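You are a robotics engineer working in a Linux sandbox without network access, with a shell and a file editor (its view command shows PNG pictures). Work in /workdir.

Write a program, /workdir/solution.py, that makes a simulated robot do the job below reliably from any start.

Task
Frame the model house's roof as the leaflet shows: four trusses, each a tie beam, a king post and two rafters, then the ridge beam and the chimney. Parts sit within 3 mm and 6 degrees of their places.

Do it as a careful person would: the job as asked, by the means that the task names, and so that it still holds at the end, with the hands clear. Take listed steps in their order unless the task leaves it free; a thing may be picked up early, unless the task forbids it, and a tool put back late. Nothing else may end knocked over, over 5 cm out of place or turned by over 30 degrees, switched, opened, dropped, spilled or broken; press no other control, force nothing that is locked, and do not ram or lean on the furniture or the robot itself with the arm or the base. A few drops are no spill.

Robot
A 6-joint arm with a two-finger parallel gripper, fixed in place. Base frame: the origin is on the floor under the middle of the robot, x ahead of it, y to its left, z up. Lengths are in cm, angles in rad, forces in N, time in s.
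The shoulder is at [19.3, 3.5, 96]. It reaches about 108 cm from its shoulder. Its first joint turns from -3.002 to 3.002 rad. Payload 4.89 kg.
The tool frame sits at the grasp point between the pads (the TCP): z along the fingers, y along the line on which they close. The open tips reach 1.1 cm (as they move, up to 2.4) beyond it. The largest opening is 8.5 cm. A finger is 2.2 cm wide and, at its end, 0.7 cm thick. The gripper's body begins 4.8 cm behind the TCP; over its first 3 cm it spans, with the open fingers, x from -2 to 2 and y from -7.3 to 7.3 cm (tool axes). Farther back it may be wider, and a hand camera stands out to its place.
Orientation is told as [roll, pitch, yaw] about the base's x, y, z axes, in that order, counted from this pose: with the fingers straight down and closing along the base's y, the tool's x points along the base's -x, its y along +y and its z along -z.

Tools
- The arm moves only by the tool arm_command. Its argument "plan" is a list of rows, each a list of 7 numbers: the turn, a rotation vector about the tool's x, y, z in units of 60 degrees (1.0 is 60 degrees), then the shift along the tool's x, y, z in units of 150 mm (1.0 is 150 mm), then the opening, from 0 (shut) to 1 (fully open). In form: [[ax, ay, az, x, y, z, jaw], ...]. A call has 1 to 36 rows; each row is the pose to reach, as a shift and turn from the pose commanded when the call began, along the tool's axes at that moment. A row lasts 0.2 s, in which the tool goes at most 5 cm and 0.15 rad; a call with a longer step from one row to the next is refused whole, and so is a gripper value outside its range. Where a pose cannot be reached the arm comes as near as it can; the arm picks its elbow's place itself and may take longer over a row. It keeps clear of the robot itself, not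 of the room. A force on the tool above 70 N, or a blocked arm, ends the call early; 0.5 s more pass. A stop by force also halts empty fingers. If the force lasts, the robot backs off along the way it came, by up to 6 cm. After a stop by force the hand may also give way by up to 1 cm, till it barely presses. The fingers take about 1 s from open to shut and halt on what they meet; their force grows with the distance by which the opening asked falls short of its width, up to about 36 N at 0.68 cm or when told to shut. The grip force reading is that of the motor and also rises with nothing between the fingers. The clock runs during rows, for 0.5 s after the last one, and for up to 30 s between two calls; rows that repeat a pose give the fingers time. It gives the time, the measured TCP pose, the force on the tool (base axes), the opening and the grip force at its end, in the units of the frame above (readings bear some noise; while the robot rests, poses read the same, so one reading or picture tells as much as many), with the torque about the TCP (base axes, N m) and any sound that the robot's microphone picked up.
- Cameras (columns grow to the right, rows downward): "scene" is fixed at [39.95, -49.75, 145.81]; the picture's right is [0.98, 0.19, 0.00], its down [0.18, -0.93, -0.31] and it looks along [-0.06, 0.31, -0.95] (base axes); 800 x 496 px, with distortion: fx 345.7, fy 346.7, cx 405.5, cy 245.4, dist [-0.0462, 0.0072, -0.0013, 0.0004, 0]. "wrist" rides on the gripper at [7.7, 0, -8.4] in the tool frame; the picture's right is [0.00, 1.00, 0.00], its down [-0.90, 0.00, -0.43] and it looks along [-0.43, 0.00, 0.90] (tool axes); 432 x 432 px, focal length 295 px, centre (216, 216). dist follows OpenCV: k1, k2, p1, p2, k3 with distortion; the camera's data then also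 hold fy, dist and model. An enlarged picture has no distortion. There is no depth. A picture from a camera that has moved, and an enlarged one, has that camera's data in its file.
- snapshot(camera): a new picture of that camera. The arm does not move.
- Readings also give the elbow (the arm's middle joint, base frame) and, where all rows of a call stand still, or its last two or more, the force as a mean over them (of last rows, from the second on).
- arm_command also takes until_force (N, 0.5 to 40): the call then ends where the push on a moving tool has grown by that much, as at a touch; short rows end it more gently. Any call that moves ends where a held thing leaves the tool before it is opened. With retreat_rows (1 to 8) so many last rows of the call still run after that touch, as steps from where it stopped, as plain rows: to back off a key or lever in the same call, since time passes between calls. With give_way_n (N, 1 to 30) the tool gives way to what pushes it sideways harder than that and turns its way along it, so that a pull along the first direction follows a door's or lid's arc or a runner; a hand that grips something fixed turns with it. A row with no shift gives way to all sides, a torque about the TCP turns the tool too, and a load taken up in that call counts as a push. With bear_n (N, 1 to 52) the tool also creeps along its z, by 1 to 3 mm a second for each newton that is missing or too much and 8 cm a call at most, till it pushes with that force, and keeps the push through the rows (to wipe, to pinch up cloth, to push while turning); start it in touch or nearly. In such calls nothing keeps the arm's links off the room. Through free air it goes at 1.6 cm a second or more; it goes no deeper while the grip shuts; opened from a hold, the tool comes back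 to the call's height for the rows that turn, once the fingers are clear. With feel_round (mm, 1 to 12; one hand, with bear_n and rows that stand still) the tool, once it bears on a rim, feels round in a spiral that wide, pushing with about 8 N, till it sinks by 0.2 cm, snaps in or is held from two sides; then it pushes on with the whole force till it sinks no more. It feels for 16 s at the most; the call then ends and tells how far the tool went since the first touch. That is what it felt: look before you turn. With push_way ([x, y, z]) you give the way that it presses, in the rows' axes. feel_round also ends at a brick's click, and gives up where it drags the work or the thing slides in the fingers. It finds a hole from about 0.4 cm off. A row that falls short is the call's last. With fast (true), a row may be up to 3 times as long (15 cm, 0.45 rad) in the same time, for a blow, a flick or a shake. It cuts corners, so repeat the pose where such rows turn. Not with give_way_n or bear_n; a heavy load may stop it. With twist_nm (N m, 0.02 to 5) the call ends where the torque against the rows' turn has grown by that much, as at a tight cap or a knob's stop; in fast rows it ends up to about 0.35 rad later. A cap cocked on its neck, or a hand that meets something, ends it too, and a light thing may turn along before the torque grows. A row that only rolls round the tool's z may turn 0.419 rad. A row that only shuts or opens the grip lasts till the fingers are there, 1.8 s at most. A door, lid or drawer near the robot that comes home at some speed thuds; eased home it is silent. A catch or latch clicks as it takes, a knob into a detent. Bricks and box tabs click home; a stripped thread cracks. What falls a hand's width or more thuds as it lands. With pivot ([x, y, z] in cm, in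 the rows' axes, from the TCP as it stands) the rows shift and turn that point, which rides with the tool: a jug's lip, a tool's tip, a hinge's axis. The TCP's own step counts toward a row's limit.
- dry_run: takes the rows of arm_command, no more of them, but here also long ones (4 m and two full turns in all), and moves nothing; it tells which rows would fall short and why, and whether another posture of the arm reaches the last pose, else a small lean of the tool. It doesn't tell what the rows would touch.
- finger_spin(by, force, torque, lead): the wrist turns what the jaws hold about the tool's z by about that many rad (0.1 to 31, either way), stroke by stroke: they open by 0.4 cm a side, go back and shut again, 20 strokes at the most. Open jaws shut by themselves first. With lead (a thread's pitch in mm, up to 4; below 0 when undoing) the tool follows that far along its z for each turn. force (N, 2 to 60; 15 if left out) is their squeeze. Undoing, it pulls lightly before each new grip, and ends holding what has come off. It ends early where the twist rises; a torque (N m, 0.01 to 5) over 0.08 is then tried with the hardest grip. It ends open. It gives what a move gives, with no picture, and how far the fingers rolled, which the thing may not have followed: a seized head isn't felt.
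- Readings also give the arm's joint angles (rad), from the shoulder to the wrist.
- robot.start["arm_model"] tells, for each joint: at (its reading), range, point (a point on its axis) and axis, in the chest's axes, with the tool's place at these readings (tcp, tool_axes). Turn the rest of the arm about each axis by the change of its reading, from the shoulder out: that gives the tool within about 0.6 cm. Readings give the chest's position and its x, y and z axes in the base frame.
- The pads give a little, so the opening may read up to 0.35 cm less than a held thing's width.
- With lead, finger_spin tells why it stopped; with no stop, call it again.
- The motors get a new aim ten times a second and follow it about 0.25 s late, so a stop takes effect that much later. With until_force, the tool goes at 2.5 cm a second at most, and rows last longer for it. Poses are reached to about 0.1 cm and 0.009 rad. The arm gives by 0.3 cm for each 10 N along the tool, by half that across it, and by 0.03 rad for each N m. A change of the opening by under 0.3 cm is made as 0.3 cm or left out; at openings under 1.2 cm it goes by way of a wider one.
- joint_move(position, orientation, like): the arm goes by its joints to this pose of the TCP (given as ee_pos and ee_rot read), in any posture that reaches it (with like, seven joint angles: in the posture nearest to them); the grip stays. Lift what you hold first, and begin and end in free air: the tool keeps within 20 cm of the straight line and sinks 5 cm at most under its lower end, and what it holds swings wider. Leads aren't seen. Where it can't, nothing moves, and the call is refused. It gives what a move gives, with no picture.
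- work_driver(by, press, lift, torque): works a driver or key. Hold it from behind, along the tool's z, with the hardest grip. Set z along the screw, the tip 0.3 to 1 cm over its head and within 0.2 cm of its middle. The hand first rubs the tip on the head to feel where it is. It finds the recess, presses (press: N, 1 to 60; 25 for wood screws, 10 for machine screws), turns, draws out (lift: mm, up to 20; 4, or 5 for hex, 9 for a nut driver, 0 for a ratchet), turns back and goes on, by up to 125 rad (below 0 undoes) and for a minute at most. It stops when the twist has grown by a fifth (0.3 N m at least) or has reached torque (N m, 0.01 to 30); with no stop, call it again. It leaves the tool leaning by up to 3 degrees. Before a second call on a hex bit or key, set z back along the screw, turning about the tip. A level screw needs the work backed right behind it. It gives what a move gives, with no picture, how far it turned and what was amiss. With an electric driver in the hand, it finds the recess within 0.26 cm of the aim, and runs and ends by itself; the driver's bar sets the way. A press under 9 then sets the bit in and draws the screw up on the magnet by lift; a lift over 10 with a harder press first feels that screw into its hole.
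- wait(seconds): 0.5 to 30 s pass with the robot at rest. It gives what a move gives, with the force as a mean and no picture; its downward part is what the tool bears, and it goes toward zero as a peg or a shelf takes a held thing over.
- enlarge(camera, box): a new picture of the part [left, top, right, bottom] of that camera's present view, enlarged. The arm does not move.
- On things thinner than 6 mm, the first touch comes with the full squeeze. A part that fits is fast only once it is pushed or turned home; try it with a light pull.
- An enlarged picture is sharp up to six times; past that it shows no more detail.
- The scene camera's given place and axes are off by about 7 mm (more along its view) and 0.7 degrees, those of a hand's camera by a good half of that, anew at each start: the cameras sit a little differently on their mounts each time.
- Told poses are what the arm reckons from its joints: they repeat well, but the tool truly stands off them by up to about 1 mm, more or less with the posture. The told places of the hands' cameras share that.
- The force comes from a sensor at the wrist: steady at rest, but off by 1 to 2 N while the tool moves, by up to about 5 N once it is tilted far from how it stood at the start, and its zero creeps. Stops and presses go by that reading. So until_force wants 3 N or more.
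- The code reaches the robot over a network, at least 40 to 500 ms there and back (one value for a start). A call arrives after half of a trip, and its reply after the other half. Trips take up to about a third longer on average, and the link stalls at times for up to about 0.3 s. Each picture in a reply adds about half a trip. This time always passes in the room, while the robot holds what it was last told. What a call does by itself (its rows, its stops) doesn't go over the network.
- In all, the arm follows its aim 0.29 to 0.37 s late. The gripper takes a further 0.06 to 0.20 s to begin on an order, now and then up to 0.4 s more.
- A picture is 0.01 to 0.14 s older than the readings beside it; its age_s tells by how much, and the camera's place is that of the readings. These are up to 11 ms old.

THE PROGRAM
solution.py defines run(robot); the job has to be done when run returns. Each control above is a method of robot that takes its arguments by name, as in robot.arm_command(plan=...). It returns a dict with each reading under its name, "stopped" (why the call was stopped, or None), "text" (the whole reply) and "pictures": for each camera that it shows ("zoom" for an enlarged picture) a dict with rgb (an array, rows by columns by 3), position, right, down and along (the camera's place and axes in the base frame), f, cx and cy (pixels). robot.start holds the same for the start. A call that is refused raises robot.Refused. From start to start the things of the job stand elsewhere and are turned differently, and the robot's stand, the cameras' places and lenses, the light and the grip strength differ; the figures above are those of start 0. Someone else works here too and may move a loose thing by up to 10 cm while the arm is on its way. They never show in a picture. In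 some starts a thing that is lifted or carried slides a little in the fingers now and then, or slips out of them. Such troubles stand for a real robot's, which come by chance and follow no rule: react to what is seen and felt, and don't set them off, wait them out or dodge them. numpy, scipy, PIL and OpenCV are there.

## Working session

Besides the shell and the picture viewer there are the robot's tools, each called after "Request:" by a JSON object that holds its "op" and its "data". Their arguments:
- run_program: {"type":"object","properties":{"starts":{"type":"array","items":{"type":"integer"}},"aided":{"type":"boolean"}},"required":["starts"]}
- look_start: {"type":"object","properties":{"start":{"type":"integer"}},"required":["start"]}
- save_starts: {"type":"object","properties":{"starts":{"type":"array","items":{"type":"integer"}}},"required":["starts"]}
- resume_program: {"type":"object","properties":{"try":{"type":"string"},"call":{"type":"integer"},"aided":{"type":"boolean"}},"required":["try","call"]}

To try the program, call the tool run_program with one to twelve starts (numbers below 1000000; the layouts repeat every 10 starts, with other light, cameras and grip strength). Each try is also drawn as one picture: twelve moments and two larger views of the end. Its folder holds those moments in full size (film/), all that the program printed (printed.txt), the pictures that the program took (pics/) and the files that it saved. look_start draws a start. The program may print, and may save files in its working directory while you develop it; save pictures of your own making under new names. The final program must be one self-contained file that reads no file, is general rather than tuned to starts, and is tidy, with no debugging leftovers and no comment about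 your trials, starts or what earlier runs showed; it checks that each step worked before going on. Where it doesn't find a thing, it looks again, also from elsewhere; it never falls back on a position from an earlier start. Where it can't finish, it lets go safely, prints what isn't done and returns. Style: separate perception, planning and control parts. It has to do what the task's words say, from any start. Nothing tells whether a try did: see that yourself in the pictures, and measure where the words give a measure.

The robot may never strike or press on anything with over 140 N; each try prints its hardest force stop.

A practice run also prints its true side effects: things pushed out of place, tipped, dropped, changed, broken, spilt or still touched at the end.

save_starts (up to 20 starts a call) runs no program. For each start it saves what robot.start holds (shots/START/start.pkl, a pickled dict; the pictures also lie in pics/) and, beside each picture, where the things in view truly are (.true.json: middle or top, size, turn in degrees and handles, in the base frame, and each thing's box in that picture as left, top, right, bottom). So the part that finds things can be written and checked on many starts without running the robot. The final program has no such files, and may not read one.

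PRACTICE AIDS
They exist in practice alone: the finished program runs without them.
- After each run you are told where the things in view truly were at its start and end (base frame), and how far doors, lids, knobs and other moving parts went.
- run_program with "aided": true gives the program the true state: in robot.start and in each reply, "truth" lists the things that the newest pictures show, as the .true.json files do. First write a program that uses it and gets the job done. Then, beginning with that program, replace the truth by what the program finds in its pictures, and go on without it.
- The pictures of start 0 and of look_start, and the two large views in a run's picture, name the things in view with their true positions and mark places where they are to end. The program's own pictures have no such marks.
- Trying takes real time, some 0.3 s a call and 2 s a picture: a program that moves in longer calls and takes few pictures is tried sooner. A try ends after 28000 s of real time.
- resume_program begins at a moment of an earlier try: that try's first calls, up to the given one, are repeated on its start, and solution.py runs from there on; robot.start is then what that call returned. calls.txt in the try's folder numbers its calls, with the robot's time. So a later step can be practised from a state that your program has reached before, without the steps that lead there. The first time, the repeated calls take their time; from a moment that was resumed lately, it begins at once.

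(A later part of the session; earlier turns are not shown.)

```bash
cd /workdir && cat src/34_scene*
```

```text
# ======================================================================================================
# Perception: keeping track of the table
# ======================================================================================================

FROM_AFAR, FROM_NEAR = (1.4, 1.0, 0.6), (0.35, 0.25, 0.15, 0.1)
BORNE_OUT, CERTAIN = 0.52, 0.7
TRACKED = {"house": 0.5, "holder": 0.7}
UPRIGHT = np.array([1.0, 1.0, 1.0, 0.001, 0.001, 0.1])
NUDGED = np.array([0.15, 0.15, 0.15, 0.03, 0.03, 0.03])
PLAY = np.array([0.05, 0.05, 0.03, 0.008, 0.008, 0.015])
DRAGGED = np.array([0.15, 0.15, 0.02, 0.0005, 0.0005, 0.01])
GRIPPED = np.array([0.1, 0.05, 0.06, 0.005, 0.012, 0.005])
SLID = np.array([1.0, 0.05, 0.6, 0.005, 0.25, 0.005])
SPOT = Shape([box(-1, 1, -1, 1, 0, 1)])
LAYOUT_ORDER = ("leaflet", "chimney", "rack", "post", "stand", "holder", "tie", "ridge", "rafter")


def paint_agreement(body, views, others):
    """The share of a body's visible probes that show its paint, and how many views' worth of them are visible."""
    probes = apply(body.T, probes_of(body.kind)[0] + body.shape.centre)
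    paint, in_front, _ = LOOKS[body.kind]
    good = total = 0.0
    for view in views:
        shown = view.shows(probes, [b for b in (*view.riders, *others) if b is not body])
        u, v = np.round(view.project(probes[shown])[0] / 2).astype(int).T
        shares = view.paints
        good += shares[paint][v, u].sum()
        total += shown.sum() - 0.8 * sum(shares[other][v, u].sum() for other in in_front)
    return good / max(total, 1e-9), total / len(probes)


def clearance(body, others):
    """How far a body is from the nearest of the others; below zero where it reaches into one."""
    near = [b for b in others if b is not body and np.linalg.norm(b.middle - body.middle) < b.shape.radius + body.shape.radius]
    points = apply(body.T, body.shape.surface[::3])
    gaps = [(b.shape.depth(apply(inv(b.T), points)).min(), b.kind in ("stand", "holder", "house")) for b in near]
    return min([9.0] + [max(gap, -0.3) if has_sockets else gap for gap, has_sockets in gaps])


@functools.lru_cache(None)
def resting_faces(kind, slope=0.0):
    """The planes on which a thing can lie still, even on such a slope."""
    shape = SHAPES[kind]
    weight, planes = shape.surface.mean(0), faces_of(shape.corners)[0]
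    heights = -(planes[:, :3] @ weight + planes[:, 3])
    cosines = planes[:, :3] @ planes[:, :3].T
    steepest = cosines + slope * np.sqrt(np.maximum(1 - cosines ** 2, 0))
    return planes[(heights[:, None] * steepest <= heights + 1e-6).all(1)]


class Scene:
    """All that is known to stand on the table, and the load: a body whose pose is given in the tool frame."""

    def __init__(self):
        self.bodies, self.lost, self.built = [], [], {}
        self.house = self.table = self.bounds = self.ground = self.load = None

    def of_kind(self, kind):
        return [body for body in self.bodies if body.kind == kind]

    def loose_parts(self):
        return [body for body in self.bodies if body.kind in PARTS and not body.bearer]

    def missing(self, kind):
        return COUNTS[kind] - len(self.of_kind(kind)) - (self.load is not None and self.load.kind == kind)

    def open_places(self):
        """What is left of the leaflet's first unfinished step."""
        return next(filter(None, ([place for place in step if place not in self.built] for step in STEPS)), [])

    def remove(self, body):
        self.bodies.remove(body)
        self.built = {place: part for place, part in self.built.items() if part is not body}

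    def lose(self, body):
        """A thing is not where it was. Its old place stays barred till it is found."""
        self.remove(body)
        self.lost.append(body)

    def enter(self, part):
        """Counts a part as built in if it sits in an empty place; tells whether it does."""
        self.built = {place: body for place, body in self.built.items() if body is not part}
        part.bearer = None
        for place in itertools.chain(*STEPS):
            for T in place.poses if place.kind == part.kind and place not in self.built else ():
                seated = Body(part.kind, self.house.T @ T)
                if np.linalg.norm(seated.middle - part.middle) < 0.3 and apart(seated.T, part.T)[1] < 5 * DEG:
                    part.T, part.bearer, self.built[place] = part.T @ inv(T) @ place.T, self.house, part
        return part.bearer is not None

    def play(self, place):
        """How far the parts that bear a place have it shifted and turned, in the house's frame."""
        if not place.joints:
            return np.eye(4)
        points = np.array([point for point, _ in place.joints])
        moved = np.array([apply(inv(self.house.T) @ self.built[below].T @ inv(below.T), point) if below else point
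                          for point, below in place.joints]) - points
        middle, arms = points.mean(0), (points - points.mean(0)) * (1, 1, 0)
        yaw = np.cross(arms, moved)[:, 2].sum() / ((arms ** 2).sum() + 1e-9)
        return shift(middle + moved.mean(0) * (1, 1, 0)) @ turn(Z, yaw) @ shift(-middle)

    def merit(self, body, views, others):
        """How well the pictures, and the things around, bear a body out: 1 at best."""
        edges, _ = agreement(body, views, others)
        paint, seen = paint_agreement(body, views, others)
        merit = (0.6 * edges + 0.4 * paint) * min(1, 0.5 + seen)
        if body.kind not in PARTS:
            return merit
        height, gap = body.corners[:, 2].min() - self.table, clearance(body, others)
        return merit - 0.5 * max(0, -min(height, gap + 0.1) - 0.3) - 0.15 * np.clip(min(height, gap) - 0.6, 0, 2)

    def settle(self, body, views):
        """Lays a part flat where it nearly is, unless the pictures tell otherwise."""
        planes = resting_faces(body.kind)
        plane = planes[(planes[:, :3] @ body.T[2, :3]).argmin()]
        axis, height = np.cross(body.T[:3, :3] @ plane[:3], -Z), -plane[:3] @ body.shape.centre - plane[3]
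        floor = self.table + RACK_PLATE * (body.kind == "post" and plane[2] < -0.99)
        if np.linalg.norm(axis) < 7 * DEG and abs(body.middle[2] - height - floor) < 0.45:
            flat = Body(body.kind, shift(*body.middle[:2], floor + height) @ turn(unit(axis), np.arcsin(np.linalg.norm(axis)))
                        @ shift(-body.middle) @ body.T)
            others = [b for b in self.bodies if b is not body]
            fit({flat: FLAT}, views, others, FROM_NEAR, drift=0)
            if agreement(flat, views, others)[0] > agreement(body, views, others)[0] - 0.06:
                body.T, body.flat = flat.T, True
                return
        body.flat = False

    def take_up(self, part, tool, grasp):
        """Makes a part the load. The pads have squared it up between them; along them it sits as it lay."""
        error, pad = inv(tool) @ part.T @ grasp.T, np.array([0, 0, 1.5])
        kept = shift(apply(error, pad) * (1, 0, 1)) @ turn(Y, rotation_vector(error)[1]) @ shift(-pad)
        self.remove(part)
        self.load = Body(part.kind, kept @ inv(grasp.T))

    def set_down(self, tool, sunk):
        part, self.load = Body(self.load.kind, tool @ self.load.T), None
        part.flat, part.sunk, part.examined = False, sunk, True
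        self.bodies.append(part)
        return part

    def drop(self, tool):
        """The load has left the fingers, and is to be looked for on the table below them."""
        self.lost.append(Body(self.load.kind, shift(*apply(tool, self.load.middle)[:2], self.table), SPOT))
        self.load = None

    def tell_apart(self, body, views, spread, axes=np.eye(3)):
        """Turns a body the other way round, which looks much alike, if the pictures clearly favour that."""
        found = []
        for T in (body.T, body.T @ LOOKALIKES[body.kind]):
            body.T = T
            fit({body: spread}, views, self.bodies, (0.25, 0.15, 0.1), axes, drift=0)
            found.append((*agreement(body, views, self.bodies), body.T))
        (share, size, T), (twin_share, twin_size, twin) = found
        lead = ((twin_share - 0.35) * twin_size - (share - 0.35) * size) / max(size, twin_size, 1e-9)
        body.T = twin if lead > 0.015 and twin_share > BORNE_OUT else T
        return lead

    def best_of(self, kind, poses, views, spread, others):
        rivals = [Body(kind, T) for T in poses]
        for body in rivals:
            if spread is FLAT:
                body.T[2, 3] += self.table + RACK_PLATE * (kind == "post") - body.corners[:, 2].min()
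            fit({body: spread}, views, others, (2.5,) * (LOOKS[kind][2] >= 1) + FROM_AFAR + FROM_NEAR, drift=0)
        merits = [self.merit(body, views, others) for body in rivals]
        return rivals[np.argmax(merits)], max(merits)

    def detect(self, kind, views, low, high, any_way):
        """Looks for the missing things of a kind between two corners of the table, and adds those that it finds."""
        top = 22 if any_way or kind == "leaflet" else SHAPES[kind].corners[:, 2].max() + 1
        added = []
        while self.missing(kind) > 0:
            found = []
            groups = guesses(views, kind, self.bodies, (*low, self.table), (*high, self.table + top), any_way)
            for _, poses in itertools.islice(groups, self.missing(kind) + 4):
                body, merit = self.best_of(kind, poses, views, FREE if any_way else FLAT, self.bodies)
                found.append((merit, body))
            fresh = []
            for merit, body in sorted(found, key=lambda pair: -pair[0]):
                clear = clearance(body, fresh) > 1.0
                if merit > max(BORNE_OUT, max(m for m, _ in found) - 0.15) and clear and self.missing(kind) > 0:
                    body.flat, body.merit = not any_way, merit
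                    if any_way:
                        self.settle(body, views)
                    self.bodies.append(body)
                    fresh.append(body)
            if not fresh:
                break
            added += fresh
        for body in added:
            same = [lost for lost in self.lost if lost.kind == kind]
            if same:
                self.lost.remove(min(same, key=lambda lost: np.linalg.norm(lost.middle - body.middle)))
        return added

    def move(self, body, T):
        motion = T @ inv(body.T)
        for carried in [body] + [b for b in self.bodies if b.bearer is body]:
            carried.T = motion @ carried.T

    def confirm(self, body, views):
        """Refits a body to fresh views, from farther off if need be; tells whether they bear it out."""
        others, found = [b for b in self.bodies if b is not body], []
        for spread, reaches in ((FLAT, FROM_NEAR), (FLAT, FROM_AFAR + FROM_NEAR)) if body.flat else (
                (NUDGED, FROM_NEAR), (FREE, FROM_AFAR + FROM_NEAR)):
            trial = Body(body.kind, body.T)
            fit({trial: spread}, views, others, reaches, drift=0)
            found.append((self.merit(trial, views, others), trial.T))
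            if found[0][0] > CERTAIN:
                break
        body.merit, T = max(found, key=lambda pair: pair[0])
        if body.merit > BORNE_OUT:
            self.move(body, T)
        return body.merit > BORNE_OUT

    def relocate(self, body, views, radius):
        """Searches afresh around a body, and moves it to any pose that the views bear out better."""
        others, any_way = [b for b in self.bodies if b is not body and b.bearer is not body], body.kind in PARTS
        low, high = (*(body.middle[:2] - radius), self.table), (*(body.middle[:2] + radius), self.table + 18)
        for _, poses in itertools.islice(guesses(views, body.kind, others or [body], low, high, any_way), 3):
            rival, merit = self.best_of(body.kind, poses, views, FREE if any_way else FLAT, others)
            if merit > max(body.merit + 0.03, BORNE_OUT) and np.abs(rival.middle - body.middle).max() < radius - body.shape.radius / 2:
                self.move(body, rival.T)
                body.merit = merit

    def examine(self, body, views):
        """Refits a body to close views from several sides; tells whether they bear it out."""
        body.flat = body.kind not in PARTS
        self.confirm(body, views)
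        if body.merit < CERTAIN:
            self.relocate(body, views, body.shape.radius + (10 if body is self.house else 3))
        if body.merit > BORNE_OUT - 0.1 * body.flat:
            fit({body: FLAT if body.flat else FREE}, views, self.bodies, FROM_NEAR)
            body.merit = self.merit(body, views, self.bodies)
        if body.merit < BORNE_OUT:
            return False
        if body.kind in PARTS:
            self.settle(body, views)
        if body.kind in LOOKALIKES and not body.bearer:
            self.tell_apart(body, views, FLAT if body.flat else FREE)
        body.examined, body.views = True, views
        self.enter(body)
        return True

    def follow(self, body, view):
        """Refits a body to one fresh view, and to the last ones too if it has not moved since."""
        before = body.T
        if not self.confirm(body, [view]):
            return False
        distance, angle = apart(before @ shift(body.shape.centre), body.T @ shift(body.shape.centre))
        if distance > 0.5 or angle > 0.1:
            body.views, body.examined = [], False
        if body.kind in ("tie", "ridge") and body.flat and not body.examined and body.merit > CERTAIN:
            self.tell_apart(body, [view], FLAT)
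        if body.views and not body.flat:
            fit({body: NUDGED}, body.views + [view], self.bodies, FROM_NEAR[1:])
        body.views = body.views[-2:] + [view]
        return True

    def review(self, views):
        """Follows up the loose things that fresh views do not show where they were."""
        for body in [b for b in self.bodies if not b.bearer and b is not self.house]:
            paint, seen = paint_agreement(body, views, self.bodies)
            if seen > 0.7 and paint < 0.4 and not self.confirm(body, views):
                self.lose(body)

    def take_stock(self, views):
        """Refits all loose things to views of the whole table, and looks for those that are missing."""
        for body in [b for b in self.bodies if not b.bearer and b is not self.house]:
            body.examined, body.views = False, []
            if not self.confirm(body, views) and paint_agreement(body, views, self.bodies)[1] > 0.7:
                self.lose(body)
        for kind in LAYOUT_ORDER:
            self.detect(kind, views, *self.bounds, kind in PARTS)

    def track(self, support, views):
        """Refits a support, and each part built into it within its play.

        Tells the share of the outlines, or of the pegs and holes if that is less, that the views bear out.
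        """
        parts = dict(self.built) if support is self.house else {}
        spreads, start, found = {support: DRAGGED, **{part: PLAY for part in parts.values()}}, support.T, []
        for aside in (np.zeros(3), *rings(0, 0, [(0.3, 0)], 4)):
            support.T = start @ shift(aside)
            for place, part in parts.items():
                part.T = support.T @ place.T
            for view in views:
                view.offset = np.zeros(3)
            fit(spreads, views, self.bodies, FROM_NEAR)
            good, total = sum([trace.tally() for trace in traces(spreads, views, self.bodies)], np.zeros((2, 3)))
            share = min((good.sum() + 10) / (total.sum() + 10), (good[1:].sum() + 5) / (total[1:].sum() + 5))
            found.append((share - 0.03 * aside.any(), [body.T for body in spreads], [view.offset for view in views]))
            if share > TRACKED[support.kind] + 0.15:
                break
        share, poses, offsets = max(found, key=lambda entry: entry[0])
        for body, T in zip(spreads, poses):
            body.T = T
        for view, offset in zip(views, offsets):
            view.offset = offset
        return share

    def track_load(self, view):
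        """Refits the load, which may have slid between the pads; tells whether the picture bears it out.

        Where little of the load shows, it is taken to sit as it did.
        """
        rider, found = view.riders[-1], []
        slides = [shift(x, 0, z) @ turn(Y, angle) for angle in (0, -0.15, 0.15, -0.3, 0.3, -0.5, 0.5)
                  for x, z in ((0, 0), (-0.6, 0), (0.6, 0), (0, 0.6))]
        for number, slide in enumerate([np.eye(4)] + slides):
            rider.T = view.tool @ shift(0, 0, 1.5) @ slide @ shift(0, 0, -1.5) @ self.load.T
            fit({rider: SLID if number else GRIPPED}, [view], self.bodies, (0.45, 0.45)[:2 * number] + FROM_NEAR,
                view.tool[:3, :3])
            share, size = agreement(rider, [view], self.bodies)
            found.append(((share * size + 0.06 * (number == 0)) / (size + 0.06), rider.T))
            if found[-1][0] > (0.85 if number else 0.8):
                break
        self.load.merit, rider.T = max(found, key=lambda pair: pair[0])
        if rider.kind in LOOKALIKES and not self.load.examined:
            self.tell_apart(rider, [view], GRIPPED, view.tool[:3, :3])
        self.load.T, self.load.examined = inv(view.tool) @ rider.T, True
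        return self.load.merit > 0.4

    def find_house(self, views, height):
        """Looks for the house on a table that lies somewhere below the given height; tells whether it is there."""
        views[0].lens.table_colour = table_colour(views)
        ground = np.vstack([view.T[:3, 3] + ray * (height - 30 - view.T[2, 3]) / ray[2] for view in views
                            for ray in view.rays(view.size * np.array([(0, 0), (1, 0), (0, 0.7), (1, 0.7)]))])
        groups = guesses(views, "house", [], (*ground.min(0)[:2], height - 45), (*ground.max(0)[:2], height - 12), False)
        found = [self.best_of("house", poses, views, 2 * UPRIGHT, []) for _, poses in itertools.islice(groups, 5)]
        house, merit = max(found, key=lambda pair: pair[1], default=(None, 0))
        if merit > 0.6:
            self.house, self.bodies, self.table = house, [house], house.T[2, 3]
        return merit > 0.6

    def calibrate(self, views):
        """Finds the camera's true seat from the fingertips, which ride with it, and from the house, which does not.

        Tells whether the views then agree on the house.
        """
        lens, house = views[0].lens, self.house
        wide = [view for view in views if view.f < 1.01 * lens.f]
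        lens.table_colour = table_colour(sorted(wide, key=lambda view: np.linalg.norm(view.T[:3, 3] - house.middle))[:6])
        pads = {Body("pads", view.tool, pads_shape(view.gap), rides=True): np.zeros(6) for view in wide[1::3]}
        for body, view in zip(pads, wide[1::3]):
            view.riders.append(body)
        fit(pads, wide[1::3], [], (1.5, 1.2, 1.0, 0.6, 0.3, 0.2, 0.1, 0.1), lens_spread=np.repeat((0.6, 0.0), 3))
        house.T = self.best_of("house", [house.T, house.T @ shift(-1.75, 0, 0) @ turn(Z, np.pi) @ shift(1.75, 0, 0),
                                         house.T @ turn(Z, np.pi)], views, UPRIGHT, [])[0].T
        fit({house: UPRIGHT, **pads}, views, [], (0.45, 0.45, 0.35, 0.3, 0.2, 0.15, 0.1, 0.1, 0.1),
            lens_spread=np.repeat((0.3, 0.01), 3))
        self.table = house.T[2, 3]
        eyes = np.array([view.T[:2, 3] for view in views] + [house.middle[:2]])
        self.bounds = np.minimum(eyes.min(0) - 16, house.middle[:2] - 50), np.maximum(eyes.max(0) + 16, house.middle[:2] + 50)
        return self.merit(house, views, []) > 0.6

    def detect_layout(self, views):
        """Finds what is missing of the things as they are laid out; the table is known to reach as far as they do."""
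        for kind in LAYOUT_ORDER:
            for body in self.detect(kind, views, *self.bounds, kind == "rafter"):
                body.sunk = POST_TENON * (kind == "post")
        self.ground = ConvexHull(np.vstack([body.corners[:, :2] for body in self.bodies if body.kind != "leaflet"]))
```

```bash
cd /workdir && cat src/40_motion*
```

```text
# ======================================================================================================
# Planning: reach, room and ways
# ======================================================================================================

FULL_GAP = 8.5
DOWN = pose(np.diag([-1.0, 1.0, -1.0]))
HAND_MARGINS = np.array([0.0, 0.03, 0.25, 0.3, 0.3, 0.3, 0.6, 0.6, 0.6, 0.6])
LINK_RADIUS = 6.0
# Turns of the first joint, and for each the least turn of the second that keeps the elbow off the robot's body.
ELBOW_CLEAR = (-2.0, -1.7, 0.4, 0.7, 1.6, 1.9), (0.4, -0.5, -0.5, -0.24, -0.07, 0.2)
IN_PASSING = np.array([0.04, 0.01, 0.15, 0.04, 0.15, 0.04])


class Kinematics:
    """The six-joint arm with its elbow up, sized from the robot's own description."""

    def __init__(self, start):
        model = start["arm_model"]
        used = [0, 1, 3, 4, 5, 6]
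        point, axis = np.array(model["point"])[used], np.array(model["axis"])[used]
        self.base = point[0] + start["chest position"]
        self.upper = np.linalg.norm(np.cross(point[2] - point[1], axis[1]))
        self.fore = np.linalg.norm(np.cross(point[3] - point[2], axis[1]))
        self.side = (point[4] - point[0]) @ axis[1]
        self.link = abs((point[5] - point[4]) @ axis[4])
        self.hand = (np.array(model["tcp"]) - point[4]) @ axis[5]
        low, high = np.array(model["range"])[used].T
        self.low = np.maximum(low + 0.06, (-9, -9, 0.36, -9, 0.4, -9))
        self.high = np.minimum(high - 0.06, (9, 9, 2.7, 9, 2.74, 9))
        self.leeway = np.zeros(6)

    def solve(self, T):
        """Joint angles for a tool pose, whatever the joints' ranges; None where there are none."""
        along = T[:3, 2]
        centre = T[:3, 3] - self.hand * along - self.base
        span = np.hypot(*centre[:2])
        if span < self.side + 8:
            return None
        pan = np.arctan2(centre[1], centre[0]) - np.arcsin(self.side / span)
        radial, lateral = np.array([np.cos(pan), np.sin(pan), 0]), np.array([-np.sin(pan), np.cos(pan), 0])
        a_r, a_l, a_z = along @ radial, along @ lateral, along[2]
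        pitch = np.arctan2(-a_r, -a_z)
        link = np.cos(pitch) * radial - np.sin(pitch) * Z
        r, z = centre @ radial - self.link * np.cos(pitch), centre[2] + self.link * np.sin(pitch)
        cosine = (r * r + z * z - self.upper ** 2 - self.fore ** 2) / (2 * self.upper * self.fore)
        if abs(cosine) > 1.01:
            return None
        elbow = np.arccos(np.clip(cosine, -1, 1))
        shoulder = np.arctan2(r, z) - np.arctan2(self.fore * np.sin(elbow), self.upper + self.fore * cosine)
        return np.array([pan, shoulder, elbow, shoulder + elbow - pitch, np.arccos(np.clip(a_l, -1, 1)),
                         np.arctan2(T[:3, 1] @ link, -T[:3, 0] @ link)])

    def strain(self, q):
        """How far each joint is beyond its easy range."""
        strain = np.maximum(self.low - q, q - self.high)
        strain[1] = max(strain[1], np.interp(q[0], *ELBOW_CLEAR) - q[1])
        return strain

    def joints(self, T):
        """Joint angles for a tool pose, or None where it is out of easy reach."""
        q = self.solve(T)
        return q if q is not None and (self.strain(q) < self.leeway).all() else None

    def setting_out(self, T):
        """A copy for ways that begin at T: they may go somewhat beyond the easy range, and as far as T does."""
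        wider, q = copy.copy(self), self.solve(T)
        wider.leeway = IN_PASSING if q is None else np.maximum(IN_PASSING, self.strain(q) + 0.03)
        return wider

    def raised(self, T, rise):
        """The pose so much higher, drawn in towards the robot or pushed out as far as its reach calls for."""
        for pull in sorted(np.arange(-int(rise), 1.5 * rise + 0.1, 0.5), key=abs):
            higher = shift(rise * Z - pull * self.outward(T[:3, 3])) @ T
            if self.joints(higher) is not None:
                return higher
        return None

    def skeleton(self, q):
        """The tool's pose, and the points from the elbow out to the back of the hand."""
        radial, lateral = np.array([np.cos(q[0]), np.sin(q[0]), 0]), np.array([-np.sin(q[0]), np.cos(q[0]), 0])
        pitch = q[1] + q[2] - q[3]
        elbow = self.base + self.upper * (np.sin(q[1]) * radial + np.cos(q[1]) * Z)
        wrist = elbow + self.fore * (np.sin(q[1] + q[2]) * radial + np.cos(q[1] + q[2]) * Z)
        link = np.cos(pitch) * radial - np.sin(pitch) * Z
        along = np.cos(q[4]) * lateral - np.sin(q[4]) * (np.sin(pitch) * radial + np.cos(pitch) * Z)
        centre = wrist + self.side * lateral + self.link * link
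        T = frame(np.cross(link, along), along, centre + self.hand * along) @ turn(Z, q[5])
        return T, np.array([elbow, wrist, wrist + self.side * lateral, centre, centre + (self.hand - 18) * along])

    def bearing(self, point):
        return np.arctan2(point[1] - self.base[1], point[0] - self.base[0])

    def outward(self, point):
        return unit((np.asarray(point) - self.base) * (1, 1, 0))


@functools.lru_cache(None)
def hand_solids(gap):
    """The hand's boxes as (inverse pose, half sizes, corners with their margin)."""
    return [(inv(B), half, apply(B, box(*np.outer(half + margin, (-1, 1)).ravel())))
            for (B, half), margin in zip(hand_boxes(gap), HAND_MARGINS)]


@functools.lru_cache(None)
def hand_hull(gap):
    corners = np.vstack([corners * (1, side, 1) for _, _, corners in hand_solids(gap) for side in (1, -1)])
    return corners[ConvexHull(corners).vertices]


def hand_distance(points, gap, room=3.0):
    """How far the nearest of some points, given in the tool frame, is from the hand, if that is less than the room."""
    points = np.column_stack([points[:, 0], np.abs(points[:, 1]), points[:, 2]])
    for (back, half, corners), margin in zip(hand_solids(gap), HAND_MARGINS):
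        close = points[(points[:, 2] < corners[:, 2].max() + room) & (points[:, 2] > corners[:, 2].min() - room)]
        if len(close) and room >= 0:
            outside = np.abs(apply(back, close)) - half
            distance = np.linalg.norm(np.maximum(outside, 0), axis=1) + np.minimum(outside.max(1), 0)
            room = min(room, distance.min() - margin)
    return room


class Space:
    """The things on the table as a cloud of points, to tell how much room the robot and its load have."""

    def __init__(self, kinematics, bodies, table):
        self.kinematics, self.table = kinematics, table
        self.wall = next((inv(body.T)[0] - (0, 0, 0, LEAFLET_DEPTH + 1) for body in bodies if body.kind == "leaflet"), None)
        self.cloud = np.vstack([apply(body.T, body.shape.surface) for body in bodies] or [np.zeros((1, 3))])
        self.coarse = self.cloud[::7]
        self.tree = cKDTree(self.cloud)

    def near(self, point, radius):
        return self.cloud[self.tree.query_ball_point(point, radius, return_sorted=False)]

    def hand_room(self, T, gap):
        """The least room around hand and arm at a tool pose, up to 3 cm; below zero where they cannot be."""
        q = self.kinematics.joints(T)
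        if q is None:
            return -9.0
        corners, joints = apply(T, hand_hull(gap)), self.kinematics.skeleton(q)[1]
        room = min(3.0, corners[:, 2].min() - self.table, joints[:, 2].min() - LINK_RADIUS - self.table,
                   np.hypot(*(np.vstack([joints[3:], corners]) - self.kinematics.base).T[:2]).min() - 16)
        if self.wall is not None:
            room = min(room, -(corners @ self.wall[:3]).max() - self.wall[3], -(joints @ self.wall[:3]).max() - self.wall[3] - LINK_RADIUS)
        if room >= 0:
            room = hand_distance(apply(inv(T), self.near(apply(T, (1, 0, -6)), 14)), gap, room)
        tall = self.coarse[self.coarse[:, 2] > joints[:, 2].min() - LINK_RADIUS - room]
        for a, b in zip(joints[:-1], joints[1:]) if len(tall) and room >= 0 else ():
            share = np.clip((tall - a) @ (b - a) / ((b - a) @ (b - a)), 0, 1)
            room = min(room, np.linalg.norm(tall - a - np.outer(share, b - a), axis=1).min() - LINK_RADIUS)
        return room

    def least_room(self, poses, gap):
        room = 3.0
        for T in poses:
            room = min(room, self.hand_room(T, gap)) if room >= 0 else room
        return room

    def load_room(self, shape, T, above=-np.inf):
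        """The least room around a part at a pose, up to 3 cm, towards all that reaches above a height."""
        room = min(3.0, apply(T, shape.corners)[:, 2].min() - self.table) if above < self.table else 3.0
        points = self.near(apply(T, shape.centre), shape.radius + 3)
        points = points[points[:, 2] > above]
        return min(room, shape.depth(apply(inv(T), points)).min()) if len(points) else room

    def room(self, T, gap, load=None):
        """As hand_room, with a load: a body whose pose is given in the tool frame."""
        room = self.hand_room(T, gap)
        return room if load is None or room < 0 else min(room, self.load_room(load.shape, T @ load.T))

    def swing(self, A, B):
        """Poses along which the joints turn evenly from A to B."""
        a, b = self.kinematics.joints(A), self.kinematics.joints(B)
        if a is None or b is None:
            return straight(A, B)
        count = int(np.ceil(max(np.abs(b - a).max() / 0.12, np.abs(b - a)[:3].max() / 0.025, 1)))
        return [self.kinematics.skeleton(a + (b - a) * k / count)[0] for k in range(1, count)] + [B]

    def way(self, A, B, gap, load=None):
        """Legs that lead from A to B, as low as leaves them room; None if there are none."""
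        ends = [max(self.room(T, gap, load), -0.3) for T in (A, B)]

        def clear(poses, need):
            return all(self.room(T, gap, load) >= need for T in poses)

        distance, angle = np.linalg.norm((A - B)[:2, 3]), apart(A, B)[1]
        if distance < 6 and angle < 0.3 and clear(straight(A, B)[:-1], min(*ends, 1.5) - 0.3):
            return [straight(A, B)]
        lowest = self.table + (17 if distance > 15 else 8)
        for height in np.arange(max(min(A[2, 3], B[2, 3]), lowest), self.table + 46, 2.5):
            up, over = (T if T[2, 3] > height - 0.5 else self.kinematics.raised(T, height - T[2, 3]) for T in (A, B))
            if up is None or over is None:
                continue
            across = self.swing(up, over)
            if (clear([up, *across], 2.0) and (up is A or clear(straight(A, up), min(ends[0], 0.3) - 0.3))
                    and (over is B or clear(straight(over, B), min(ends[1], 0.3) - 0.3))):
                return [straight(A, up)] * (up is not A) + [across] + [straight(over, B)] * (over is not B)
        return None


def straight(A, B, spacing=1.0, turning=0.1):
    distance, angle = apart(A, B)
    count = int(np.ceil(max(distance / spacing, angle / turning, 1)))
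    return [blend(A, B, k / count) for k in range(1, count + 1)]
```

```bash
cd /workdir && cat src/50_plan*
```

```text
# ======================================================================================================
# Planning: grasps, and routes by which a part gets to its place
# ======================================================================================================

HOVER, LIFT, HOP_COST = 6.5, 3.0, 2.0
PLAYS = (1.6, 0.8)
ARRIVING, LEAVING = range(2)
BAR = unit((FOOT_KNEE - HEAD_KNEE, 0, -RAFTER_RISE))
BAR_MIDDLE, BAR_DEPTH = np.array([(FOOT_KNEE + HEAD_KNEE) / 2, 0, 0]), RAFTER_BLOCK * np.cos(RAFTER_SLOPE)
BLOCK_MIDDLES = [(s * (RAFTER_END - 1), 0, -s * (RAFTER_TOP - RAFTER_BLOCK / 2)) for s in (1, -1)]
# Where the pads can take a part: (point, closing direction, width).
GRIPS = {"tie": [((x, 0, 0), axis, 1.4) for x in (-7.5, -4.5, -1.7, 1.7, 4.5, 7.5) for axis in (Y, Z)],
         "ridge": [((x, 0, 0), axis, width) for x in (-6, -2, 2, 6) for axis, width in ((Y, 1.5), (Z, RIDGE_HEIGHT))],
         "post": [((0, 0, 7.6), X, 1.48), ((0, 0, 7.6), Y, 1.4), ((0, 0, 4.5), Y, 1.4)],
         "chimney": [((0, 0, z), axis, width) for z in (6, 8, 10) for axis, width in ((X, 2.76), (Y, 3.56))]
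         + [((0, 0, 12.2), X, 3.2), ((0, 0, 12.2), Y, 4.0)],
         "rafter": [(BAR_MIDDLE + along * BAR, axis, width) for along in (-1.6, 0, 1.6)
                    for axis, width in ((Y, 1.4), (np.cross(BAR, Y), BAR_DEPTH))]
         + [(middle, axis, width) for middle in BLOCK_MIDDLES for axis, width in ((Y, 1.4), (Z, RAFTER_BLOCK))]}


class Grasp:
    """The tool's pose in a part's frame, the width between the pads, and what speaks against it."""

    def __init__(self, T, width, cost=0.0):
        self.T, self.width, self.cost = T, width, cost
        self.hull = apply(T, hand_hull(round(width + PLAYS[1], 2)))


@functools.lru_cache(None)
def grasps_of(kind):
    """All grasps that have enough of a part between the pads and leave the rest of it clear of the hand."""
    shape, found = SHAPES[kind], []
    pad = np.array([(x, 0, -z) for x in np.arange(-1, 1.1, 0.2) for z in np.arange(0.1, 3.8, 0.2)])
    for (point, closing, width), side in itertools.product(GRIPS[kind], (1, -1)):
        across = frame(side * closing, unit(np.cross(closing, Y if abs(closing[1]) < 0.5 else X)), point)
        width = round(width, 2)
        for angle, depth in itertools.product(np.arange(0, 360, 15), (2.0, 1.2, 0.5, 0.2, -0.05, -0.4, -0.9)):
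            tips = across @ turn(Y, angle * DEG) @ shift(0, 0, depth)
            held = pad[np.all([shape.depth(apply(tips, pad + s * (width / 2 - 0.03) * Y)) < 0 for s in (1, -1)], axis=0)]
            area, T = 0.04 * len(held), tips @ shift(0, 0, -fingertip(width))
            if area < 1.05:
                continue
            points = apply(inv(T), shape.surface)
            if hand_distance(points, round(width + 0.08, 2), 1) < 0 or any(
                    hand_distance(points + back * Z, round(width + PLAYS[1], 2), 1) < 0 for back in (1.5, 3, 4.5)):
                continue
            lever = np.linalg.norm(apply(tips, held.mean(0)) - shape.centre)
            unseen = (points[:, 0] - 7.7 - 0.15 * (points[:, 2] + 8.4)).max() > 0
            found.append(Grasp(T, width, 1.6 / min(area, 4.5) + 0.1 * lever + 0.3 * unseen + 0.3 * max(0, -held[:, 2].mean() - 1.5)))
    return found


class Station:
    """A pose in which a part can be set down, in its support's frame.

    The part sits in the support by the depth. Once let go, it shifts by the sag, in its own frame.
    """

    def __init__(self, local, support=None, depth=0.0, cost=0.0, place=None, sag=np.eye(4)):
        self.local, self.support, self.depth, self.cost, self.place, self.sag = local, support, depth, cost, place, sag

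    @property
    def T(self):
        return self.local if self.support is None else self.support.T @ self.local

    @property
    def settled(self):
        return Station(self.T @ self.sag, depth=self.depth)

    @property
    def berth(self):
        return self.support.T[:3, :3] @ self.place.berth if self.place else np.zeros(3)


class Hop:
    """One carry: the grasp, the openings for taking and for leaving the part, and where it goes."""

    def __init__(self, grasp, to_take, to_leave, station):
        self.grasp, self.to_take, self.to_leave, self.station = grasp, to_take, to_leave, station


class Planner:
    """Chooses viewpoints, grasps and resting places from what the scene holds."""

    def __init__(self, kinematics, lens, scene):
        self.kinematics, self.lens, self.scene = kinematics, lens, scene
        self.failed = []

    def space(self, without=None):
        bodies = [body for body in self.scene.bodies + self.scene.lost if body is not without]
        return Space(self.kinematics, bodies, self.scene.table)

    def way(self, A, B, gap):
        """Legs that lead the hand and its load from A to B; None if there are none."""
        space = self.space()
        space.kinematics = self.kinematics.setting_out(A)
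        return space.way(A, B, gap, self.scene.load)

    def overhead(self, bearing, outward, sideways, height):
        """A pose with the fingers down and the camera looking away from the robot."""
        position = apply(shift(*self.kinematics.base[:2], 0) @ turn(Z, bearing), (outward, sideways, height))
        return shift(position) @ turn(Z, self.kinematics.bearing(position)) @ DOWN

    def survey(self, start, gap, stagger):
        """Poses over the table around the house, row by row from the corner that is nearest to the start."""
        house, space, rows = self.scene.house.middle, self.space(), []
        bearing, reach = self.kinematics.bearing(house), np.linalg.norm((house - self.kinematics.base)[:2])
        side = 1 if self.kinematics.bearing(start[:3, 3]) < bearing else -1
        for row, outward in enumerate(reach + np.array((-20, -2, 16)) + 9 * stagger):
            for sideways in (np.arange(-48, 49, 24) + 16 * stagger * (-1) ** row) * side * (-1) ** row:
                poses = (self.overhead(bearing, share * outward, share * sideways, self.scene.table + 32)
                         for share in (1.0, 0.94, 0.88, 0.82, 1.15))
                rows += itertools.islice((T for T in poses if space.room(T, gap, self.scene.load) > 2.5), 1)
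        return rows

    def has_failed(self, tools):
        """For each of some tool poses, how often one much like it has led to a setback."""
        return sum(((np.linalg.norm(tools[:, :3, 3] - T[:3, 3], axis=1) < 2.0) & (np.abs(tools[:, :3, 1] @ T[:3, 1]) > 0.9)
                    & (tools[:, :3, 2] @ T[:3, 2] > 0.9) for T in self.failed), np.zeros(len(tools)))

    def viewpoints(self, points, count, distance, start, gap, subject=None, taken=()):
        """Tool poses that show some points from different sides, in the upper half of the picture."""
        middle, space, points = (points.min(0) + points.max(0)) / 2, self.space(), scattered(points, 16)
        blockers = [body for body in self.scene.bodies if subject is None or subject not in (body, body.bearer)]
        sight = self.lens.seat[:3, :3] @ unit((0, -0.27, 1))
        bearing, options = self.kinematics.bearing(middle), []
        for tilt, around in [(0, 0), *itertools.product((20, 38), range(0, 360, 45))]:
            way = apply(turn(Z, bearing + around * DEG) @ turn(Y, tilt * DEG), Z)
            shown = 1 - np.any([body.shape.hides(body.T, middle + 40 * way, points) for body in blockers] or [0], axis=0).mean()
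            for yaw in (0, -70, 70):
                level = turn(Z, bearing + yaw * DEG) @ DOWN
                axis = np.cross(level[:3, :3] @ sight, -way)
                turned = turn(unit(axis), np.arcsin(np.linalg.norm(axis))) @ level
                for farther in (1.0, 1.25, 1.5):
                    T = shift(middle + farther * distance * way - apply(turned, self.lens.seat[:3, 3])) @ turned
                    if space.room(T, gap, self.scene.load) > 2.5 and not self.has_failed(T[None])[0]:
                        options.append((T, way, (0.1 + shown) / farther ** 0.5))
                        break
        chosen, ways = [], [unit(view.T[:3, 3] - middle) for view in taken]

        def worth(option):
            T, way, shown = option
            novelty = min([np.linalg.norm(way - other) for other in ways] + [0.8]) if ways else way[2] - 0.2
            return shown ** 2 * novelty - 0.06 * apart(T, ([start] + chosen)[-1])[1]

        while options and len(chosen) < count:
            T, way, _ = max(options, key=worth)
            chosen, ways = chosen + [T], ways + [way]
        return chosen

    def sockets(self, kind, space):
        """The ways in which a part can be stood in an empty square socket."""
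        floors = [(holder, shift(0, 0, HOLDER_TOP - SOCKET_DEPTH), 0.0) for holder in self.scene.of_kind("holder")]
        floors.append((self.scene.house, shift(SOCKET_X, 0, SOCKET_TOP - SOCKET_DEPTH), 3.0))
        for (support, floor, cost), quarter, end in itertools.product(floors, range(4), range(len(STANDING[kind]))):
            standing, lean = STANDING[kind][end], LEANS.get((kind, support.kind), (0, 0))[end]
            station = Station(floor @ turn(Z, quarter * np.pi / 2) @ standing, support, SOCKET_DEPTH, cost,
                              sag=inv(standing) @ turn(Y, lean) @ standing)
            rim = (support.T @ floor)[2, 3] + SOCKET_DEPTH
            if all(space.load_room(SHAPES[kind], shift(0, 0, rise) @ station.T, rim + 0.2) > 0.6 for rise in (0, 2, 4)):
                yield station

    def inland(self, points):
        """How far points lie within the stretch of the table that is known to be there."""
        return -(points[..., :2] @ self.scene.ground.equations[:, :2].T + self.scene.ground.equations[:, 2]).max(-1)

    def free_spots(self, space, count=3):
        """Points on the table, well within reach, that are farthest from all things."""
        low, high = self.scene.ground.min_bound, self.scene.ground.max_bound
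        grid = np.array(list(itertools.product(np.arange(low[0], high[0], 1.5), np.arange(low[1], high[1], 1.5))))
        strain = np.maximum(np.abs(np.linalg.norm(grid - self.kinematics.base[:2], axis=1) - 65) - 15, 0)
        room = np.minimum(cKDTree(space.coarse[:, :2]).query(grid)[0], self.inland(grid) + 2) - 0.2 * strain
        for _ in range(count):
            spot = grid[room.argmax()]
            room[np.linalg.norm(grid - spot, axis=1) < 10] = -np.inf
            yield spot

    def lying_places(self, kind, space):
        """The ways in which a part can be laid on a free stretch of the table."""
        shape = SHAPES[kind]
        for spot, face, eighth in itertools.product(self.free_spots(space), resting_faces(kind, 0.2), range(8)):
            turned = turn(Z, eighth * np.pi / 4) @ inv(frame(np.cross(face[:3], (1, 2, 3)), -face[:3])) @ shift(-shape.centre)
            T = shift(*spot, self.scene.table - apply(turned, shape.corners)[:, 2].min()) @ turned
            if space.load_room(shape, T, self.scene.table) > 1.5:
                yield Station(T, cost=1.0)

    def estimates(self, stations, grasps):
        """For each station and grasp, what speaks against the two as far as can be told without looking at the room."""
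        size, found = max(len(grasp.hull) for grasp in grasps), []
        holds, hulls = np.array([grasp.T for grasp in grasps]), np.array([np.resize(grasp.hull, (size, 3)) for grasp in grasps])
        for station in stations:
            tools, lowest = station.T @ holds, (hulls @ station.T[2, :3]).min(1) + station.T[2, 3]
            lean = np.arccos(np.clip(-tools[:, 2, 2], -1, 1))
            camera_below = np.maximum(-tools[:, 2, 0], 0)
            if station.support:
                camera_below = 2 * camera_below + 60 * np.maximum(camera_below - 0.86, 0)
            found.append(np.where((lean < 80 * DEG) & (lowest > self.scene.table + 0.16),
                                  0.8 * lean ** 2 + 0.8 * camera_below + 4 * self.has_failed(tools), np.inf))
        return found

    def rate(self, space, station, grasp):
        """What the lack of room costs at a station, and the opening with which the hand comes or goes."""
        T, best = station.T @ grasp.T, (np.inf, None)
        if space.hand_room(T, round(grasp.width + PLAYS[1], 2)) < 0.04:
            return best
        carrying = space.least_room([shift(0, 0, rise) @ T for rise in (0.0, 1.0, 2.2, station.depth + LIFT)], grasp.width)
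        for play in PLAYS if carrying > (0.3 if station.place else 0.1) else ():
            gap = round(grasp.width + play, 2)
            room = min(carrying, play / 2, space.least_room(
                [shift(0, 0, 0.3) @ T] + [T @ shift(0, 0, -back) for back in (1.2, 2.6, 4.5)], gap))
            if room > 0.05 and space.hand_room(T @ shift(0, 0, -HOVER), gap) > 0.7:
                best = min(best, (0.4 / (room + 0.1), gap))
            if room >= 0.5:
                break
        return best

    def route(self, part, places, held=None, by_table=False):
        """The cheapest hops that take a part to one of the places, and their cost.

        The part rests in the scene, or it is held by the given grasp. The room at a station is only looked
        into once a route would lead through it.
        """
        space = self.space(part)
        goals = [Station(T, self.scene.house, place.depth, 0.0, place) for place in places for T in place.poses]
        strays = Space(self.kinematics, [body for body in self.scene.loose_parts() if body is not part], self.scene.table)
        goals = [goal for goal in goals if min(strays.load_room(part.shape, shift(0, 0, rise) @ goal.T) for rise in (0, 2, 4)) > 0.1]
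        sockets = [socket for socket in self.sockets(part.kind, space)
                   if held or (np.array(apart(socket.T, part.T)) > (1.5, 0.3)).any()]
        stations = [Station(part.T), *goals, *sockets, *(self.lying_places(part.kind, space) if by_table else ())]
        sides = stations, [station.settled for station in stations]
        grasps = grasps_of(part.kind) + [held] * (held is not None)
        plain = np.array([self.estimates(side, grasps) for side in sides])
        cost, opening = plain + 0.55, np.full(plain.shape, np.nan)
        cost[ARRIVING, 0] = np.inf
        if held:
            cost[LEAVING, 0], cost[LEAVING, 0, -1], opening[LEAVING, 0] = np.inf, 0.0, 0.0
            cost[LEAVING, 1:, -1] = np.inf
        fees, tolls = np.array([grasp.cost for grasp in grasps]) + HOP_COST, np.array([station.cost for station in stations])
        is_goal = np.array([station.place is not None for station in stations])
        for _ in range(1500):
            value = np.where(is_goal, 0.0, np.inf)
            for _ in range(4):
                arriving = cost[ARRIVING] + value[:, None]
                leaving = cost[LEAVING] + arriving.min(0) + fees
                value = np.where(is_goal, 0.0, leaving.min(1) + tolls)
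            if not np.isfinite(value[0]):
                break
            here, hops, rated = 0, [], True
            while not is_goal[here] and rated:
                ranked = [g for g in np.argsort(leaving[here])[:8] if np.isfinite(leaving[here, g])]
                g, there = ranked[0], arriving[:, ranked[0]].argmin()
                hops.append(Hop(grasps[g], opening[LEAVING, here, g], opening[ARRIVING, there, g], stations[there]))
                rated = not np.isnan(hops[-1].to_take + hops[-1].to_leave)
                for k in () if rated else ranked:
                    for side, s in ((LEAVING, here), (ARRIVING, arriving[:, k].argmin())):
                        if np.isnan(opening[side, s, k]) and np.isfinite(cost[LEAVING, here, k]):
                            lack, gap = self.rate(space, sides[side][s], grasps[k])
                            cost[side, s, k], opening[side, s, k] = plain[side, s, k] + lack, gap or 0.0
                here = there
            if rated:
                return hops, value[0]
        return None, np.inf

    def queue(self, kind, latest):
        """The loose parts of a kind with what speaks against taking each, in the order in which to try them.

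        What lies on the house or on top goes first, and then what lies nearest to the house.
        """
        house, found = self.scene.house, []
        for part in [part for part in self.scene.loose_parts() if part.kind == kind]:
            others = Space(self.kinematics, [body for body in self.scene.loose_parts() if body is not part], self.scene.table)
            covered = any(others.load_room(part.shape, shift(0, 0, rise) @ part.T) < -0.25 for rise in (0.8, 1.8, 3.0))
            on_house = house.shape.depth(apply(inv(house.T), [(*part.middle[:2], self.scene.table + 0.5)]))[0] < 0
            distance = np.linalg.norm((part.middle - house.middle)[:2]) - 30 * (part.middle[2] - self.scene.table > 1.0)
            found.append((10 * covered - 10 * on_house - 5 * (part is latest), distance, part))
        return [(part, toll) for toll, _, part in sorted(found, key=lambda entry: entry[:2])]

    def lookout(self, station, gap):
        """From where to look at a station first: so high that the load would clear its support even if that had been moved."""
        load, space = self.scene.load, self.space()
        T = station.T @ inv(load.T)
        near = shift(station.berth + (station.depth + LIFT) * Z) @ T
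        if station.support is None:
            return near
        top = max(body.corners[:, 2].max() for body in self.scene.bodies if station.support in (body, body.bearer))
        lowest = apply(near, np.vstack([hand_hull(gap), load.corners]))[:, 2].min()
        high = self.kinematics.raised(near, max(0.0, top + 1 - lowest))
        return high if high is not None and space.room(high, gap, load) > 0.3 else near

    def over_free_table(self, gap):
        """A tool pose that holds the load as low-lying as can be, a little above a free stretch of the table."""
        load, space, options = self.scene.load, self.space(), []
        for spot, yaw, lean in itertools.product(self.free_spots(space), range(0, 360, 45), range(-60, 61, 15)):
            turned = turn(Z, yaw * DEG) @ DOWN @ turn(Y, lean * DEG)
            middle = apply(turned, load.middle)
            height = middle[2] - apply(turned, np.vstack([hand_hull(gap), load.corners]))[:, 2].min()
            T = shift((*spot, self.scene.table + height + 5) - middle) @ turned
            room = space.room(shift(0, 0, -3) @ T, gap, load)
            options.append((height + 0.01 * abs(lean) + 5 * max(0, 1.5 - room) + 4 * self.has_failed(T[None])[0], T))
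        return min(options, key=lambda option: option[0])[1]

    def slides(self, part, space):
        """Shifts along which a part could be drawn over what it lies on, those first after which most grasps reach it."""
        least, found = min(space.load_room(part.shape, part.T, self.scene.table), 0.2) - 0.2, []
        inland, grasps = min(self.inland(part.middle), 0) - 0.5, grasps_of(part.kind)[::3]
        for way in rings(0, 0, [(1, 0)], 12):
            for length in range(1, 13):
                station = Station(shift(length * way) @ part.T)
                if space.load_room(part.shape, station.T, self.scene.table) < least or self.inland(part.middle + length * way) < inland:
                    break
                if length % 3 == 0:
                    likely = np.flatnonzero(np.isfinite(self.estimates([station], grasps)[0]))
                    reaching = sum(np.isfinite(self.rate(space, station, grasps[k])[0]) for k in likely)
                    found.append((np.sqrt(reaching) - 0.05 * length, length * way))
        return [travel for _, travel in sorted(found, key=lambda pair: -pair[0])]

    def drag(self, part):
        """For a part that no grasp reaches: a tool pose with the shut fingertips on top of it, and the shift that frees it."""
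        space, back, touches = self.space(part), inv(part.T), []
        for point in np.unique([point for point, _, _ in GRIPS[part.kind]], axis=0):
            eye = apply(part.T, point) + 30 * Z
            top = eye - Z * min(part.shape.meet(k, apply(back, eye), -back[:3, 2]) for k in range(part.shape.block_count))
            for yaw, lean in itertools.product(range(0, 360, 30), (0, 15, -15, 30, -30, 45)):
                T = shift(top) @ turn(Z, yaw * DEG) @ DOWN @ turn(Y, lean * DEG) @ shift(1.1 * np.sign(lean), 0, -fingertip(0))
                touches.append((np.linalg.norm(top - part.middle) + 0.03 * abs(lean) + 4 * self.has_failed(T[None])[0], T))
        touches = [T for _, T in sorted(touches, key=lambda touch: touch[0])
                   if space.least_room([shift(0, 0, rise) @ T for rise in (0, 2, 5)], 0.0) > 0.3]
        for travel, T in itertools.product(self.slides(part, space) if touches else (), touches):
            if space.least_room(straight(T, shift(travel) @ T, 1.5), 0.0) > 0.3:
                return T, travel
        return None
```

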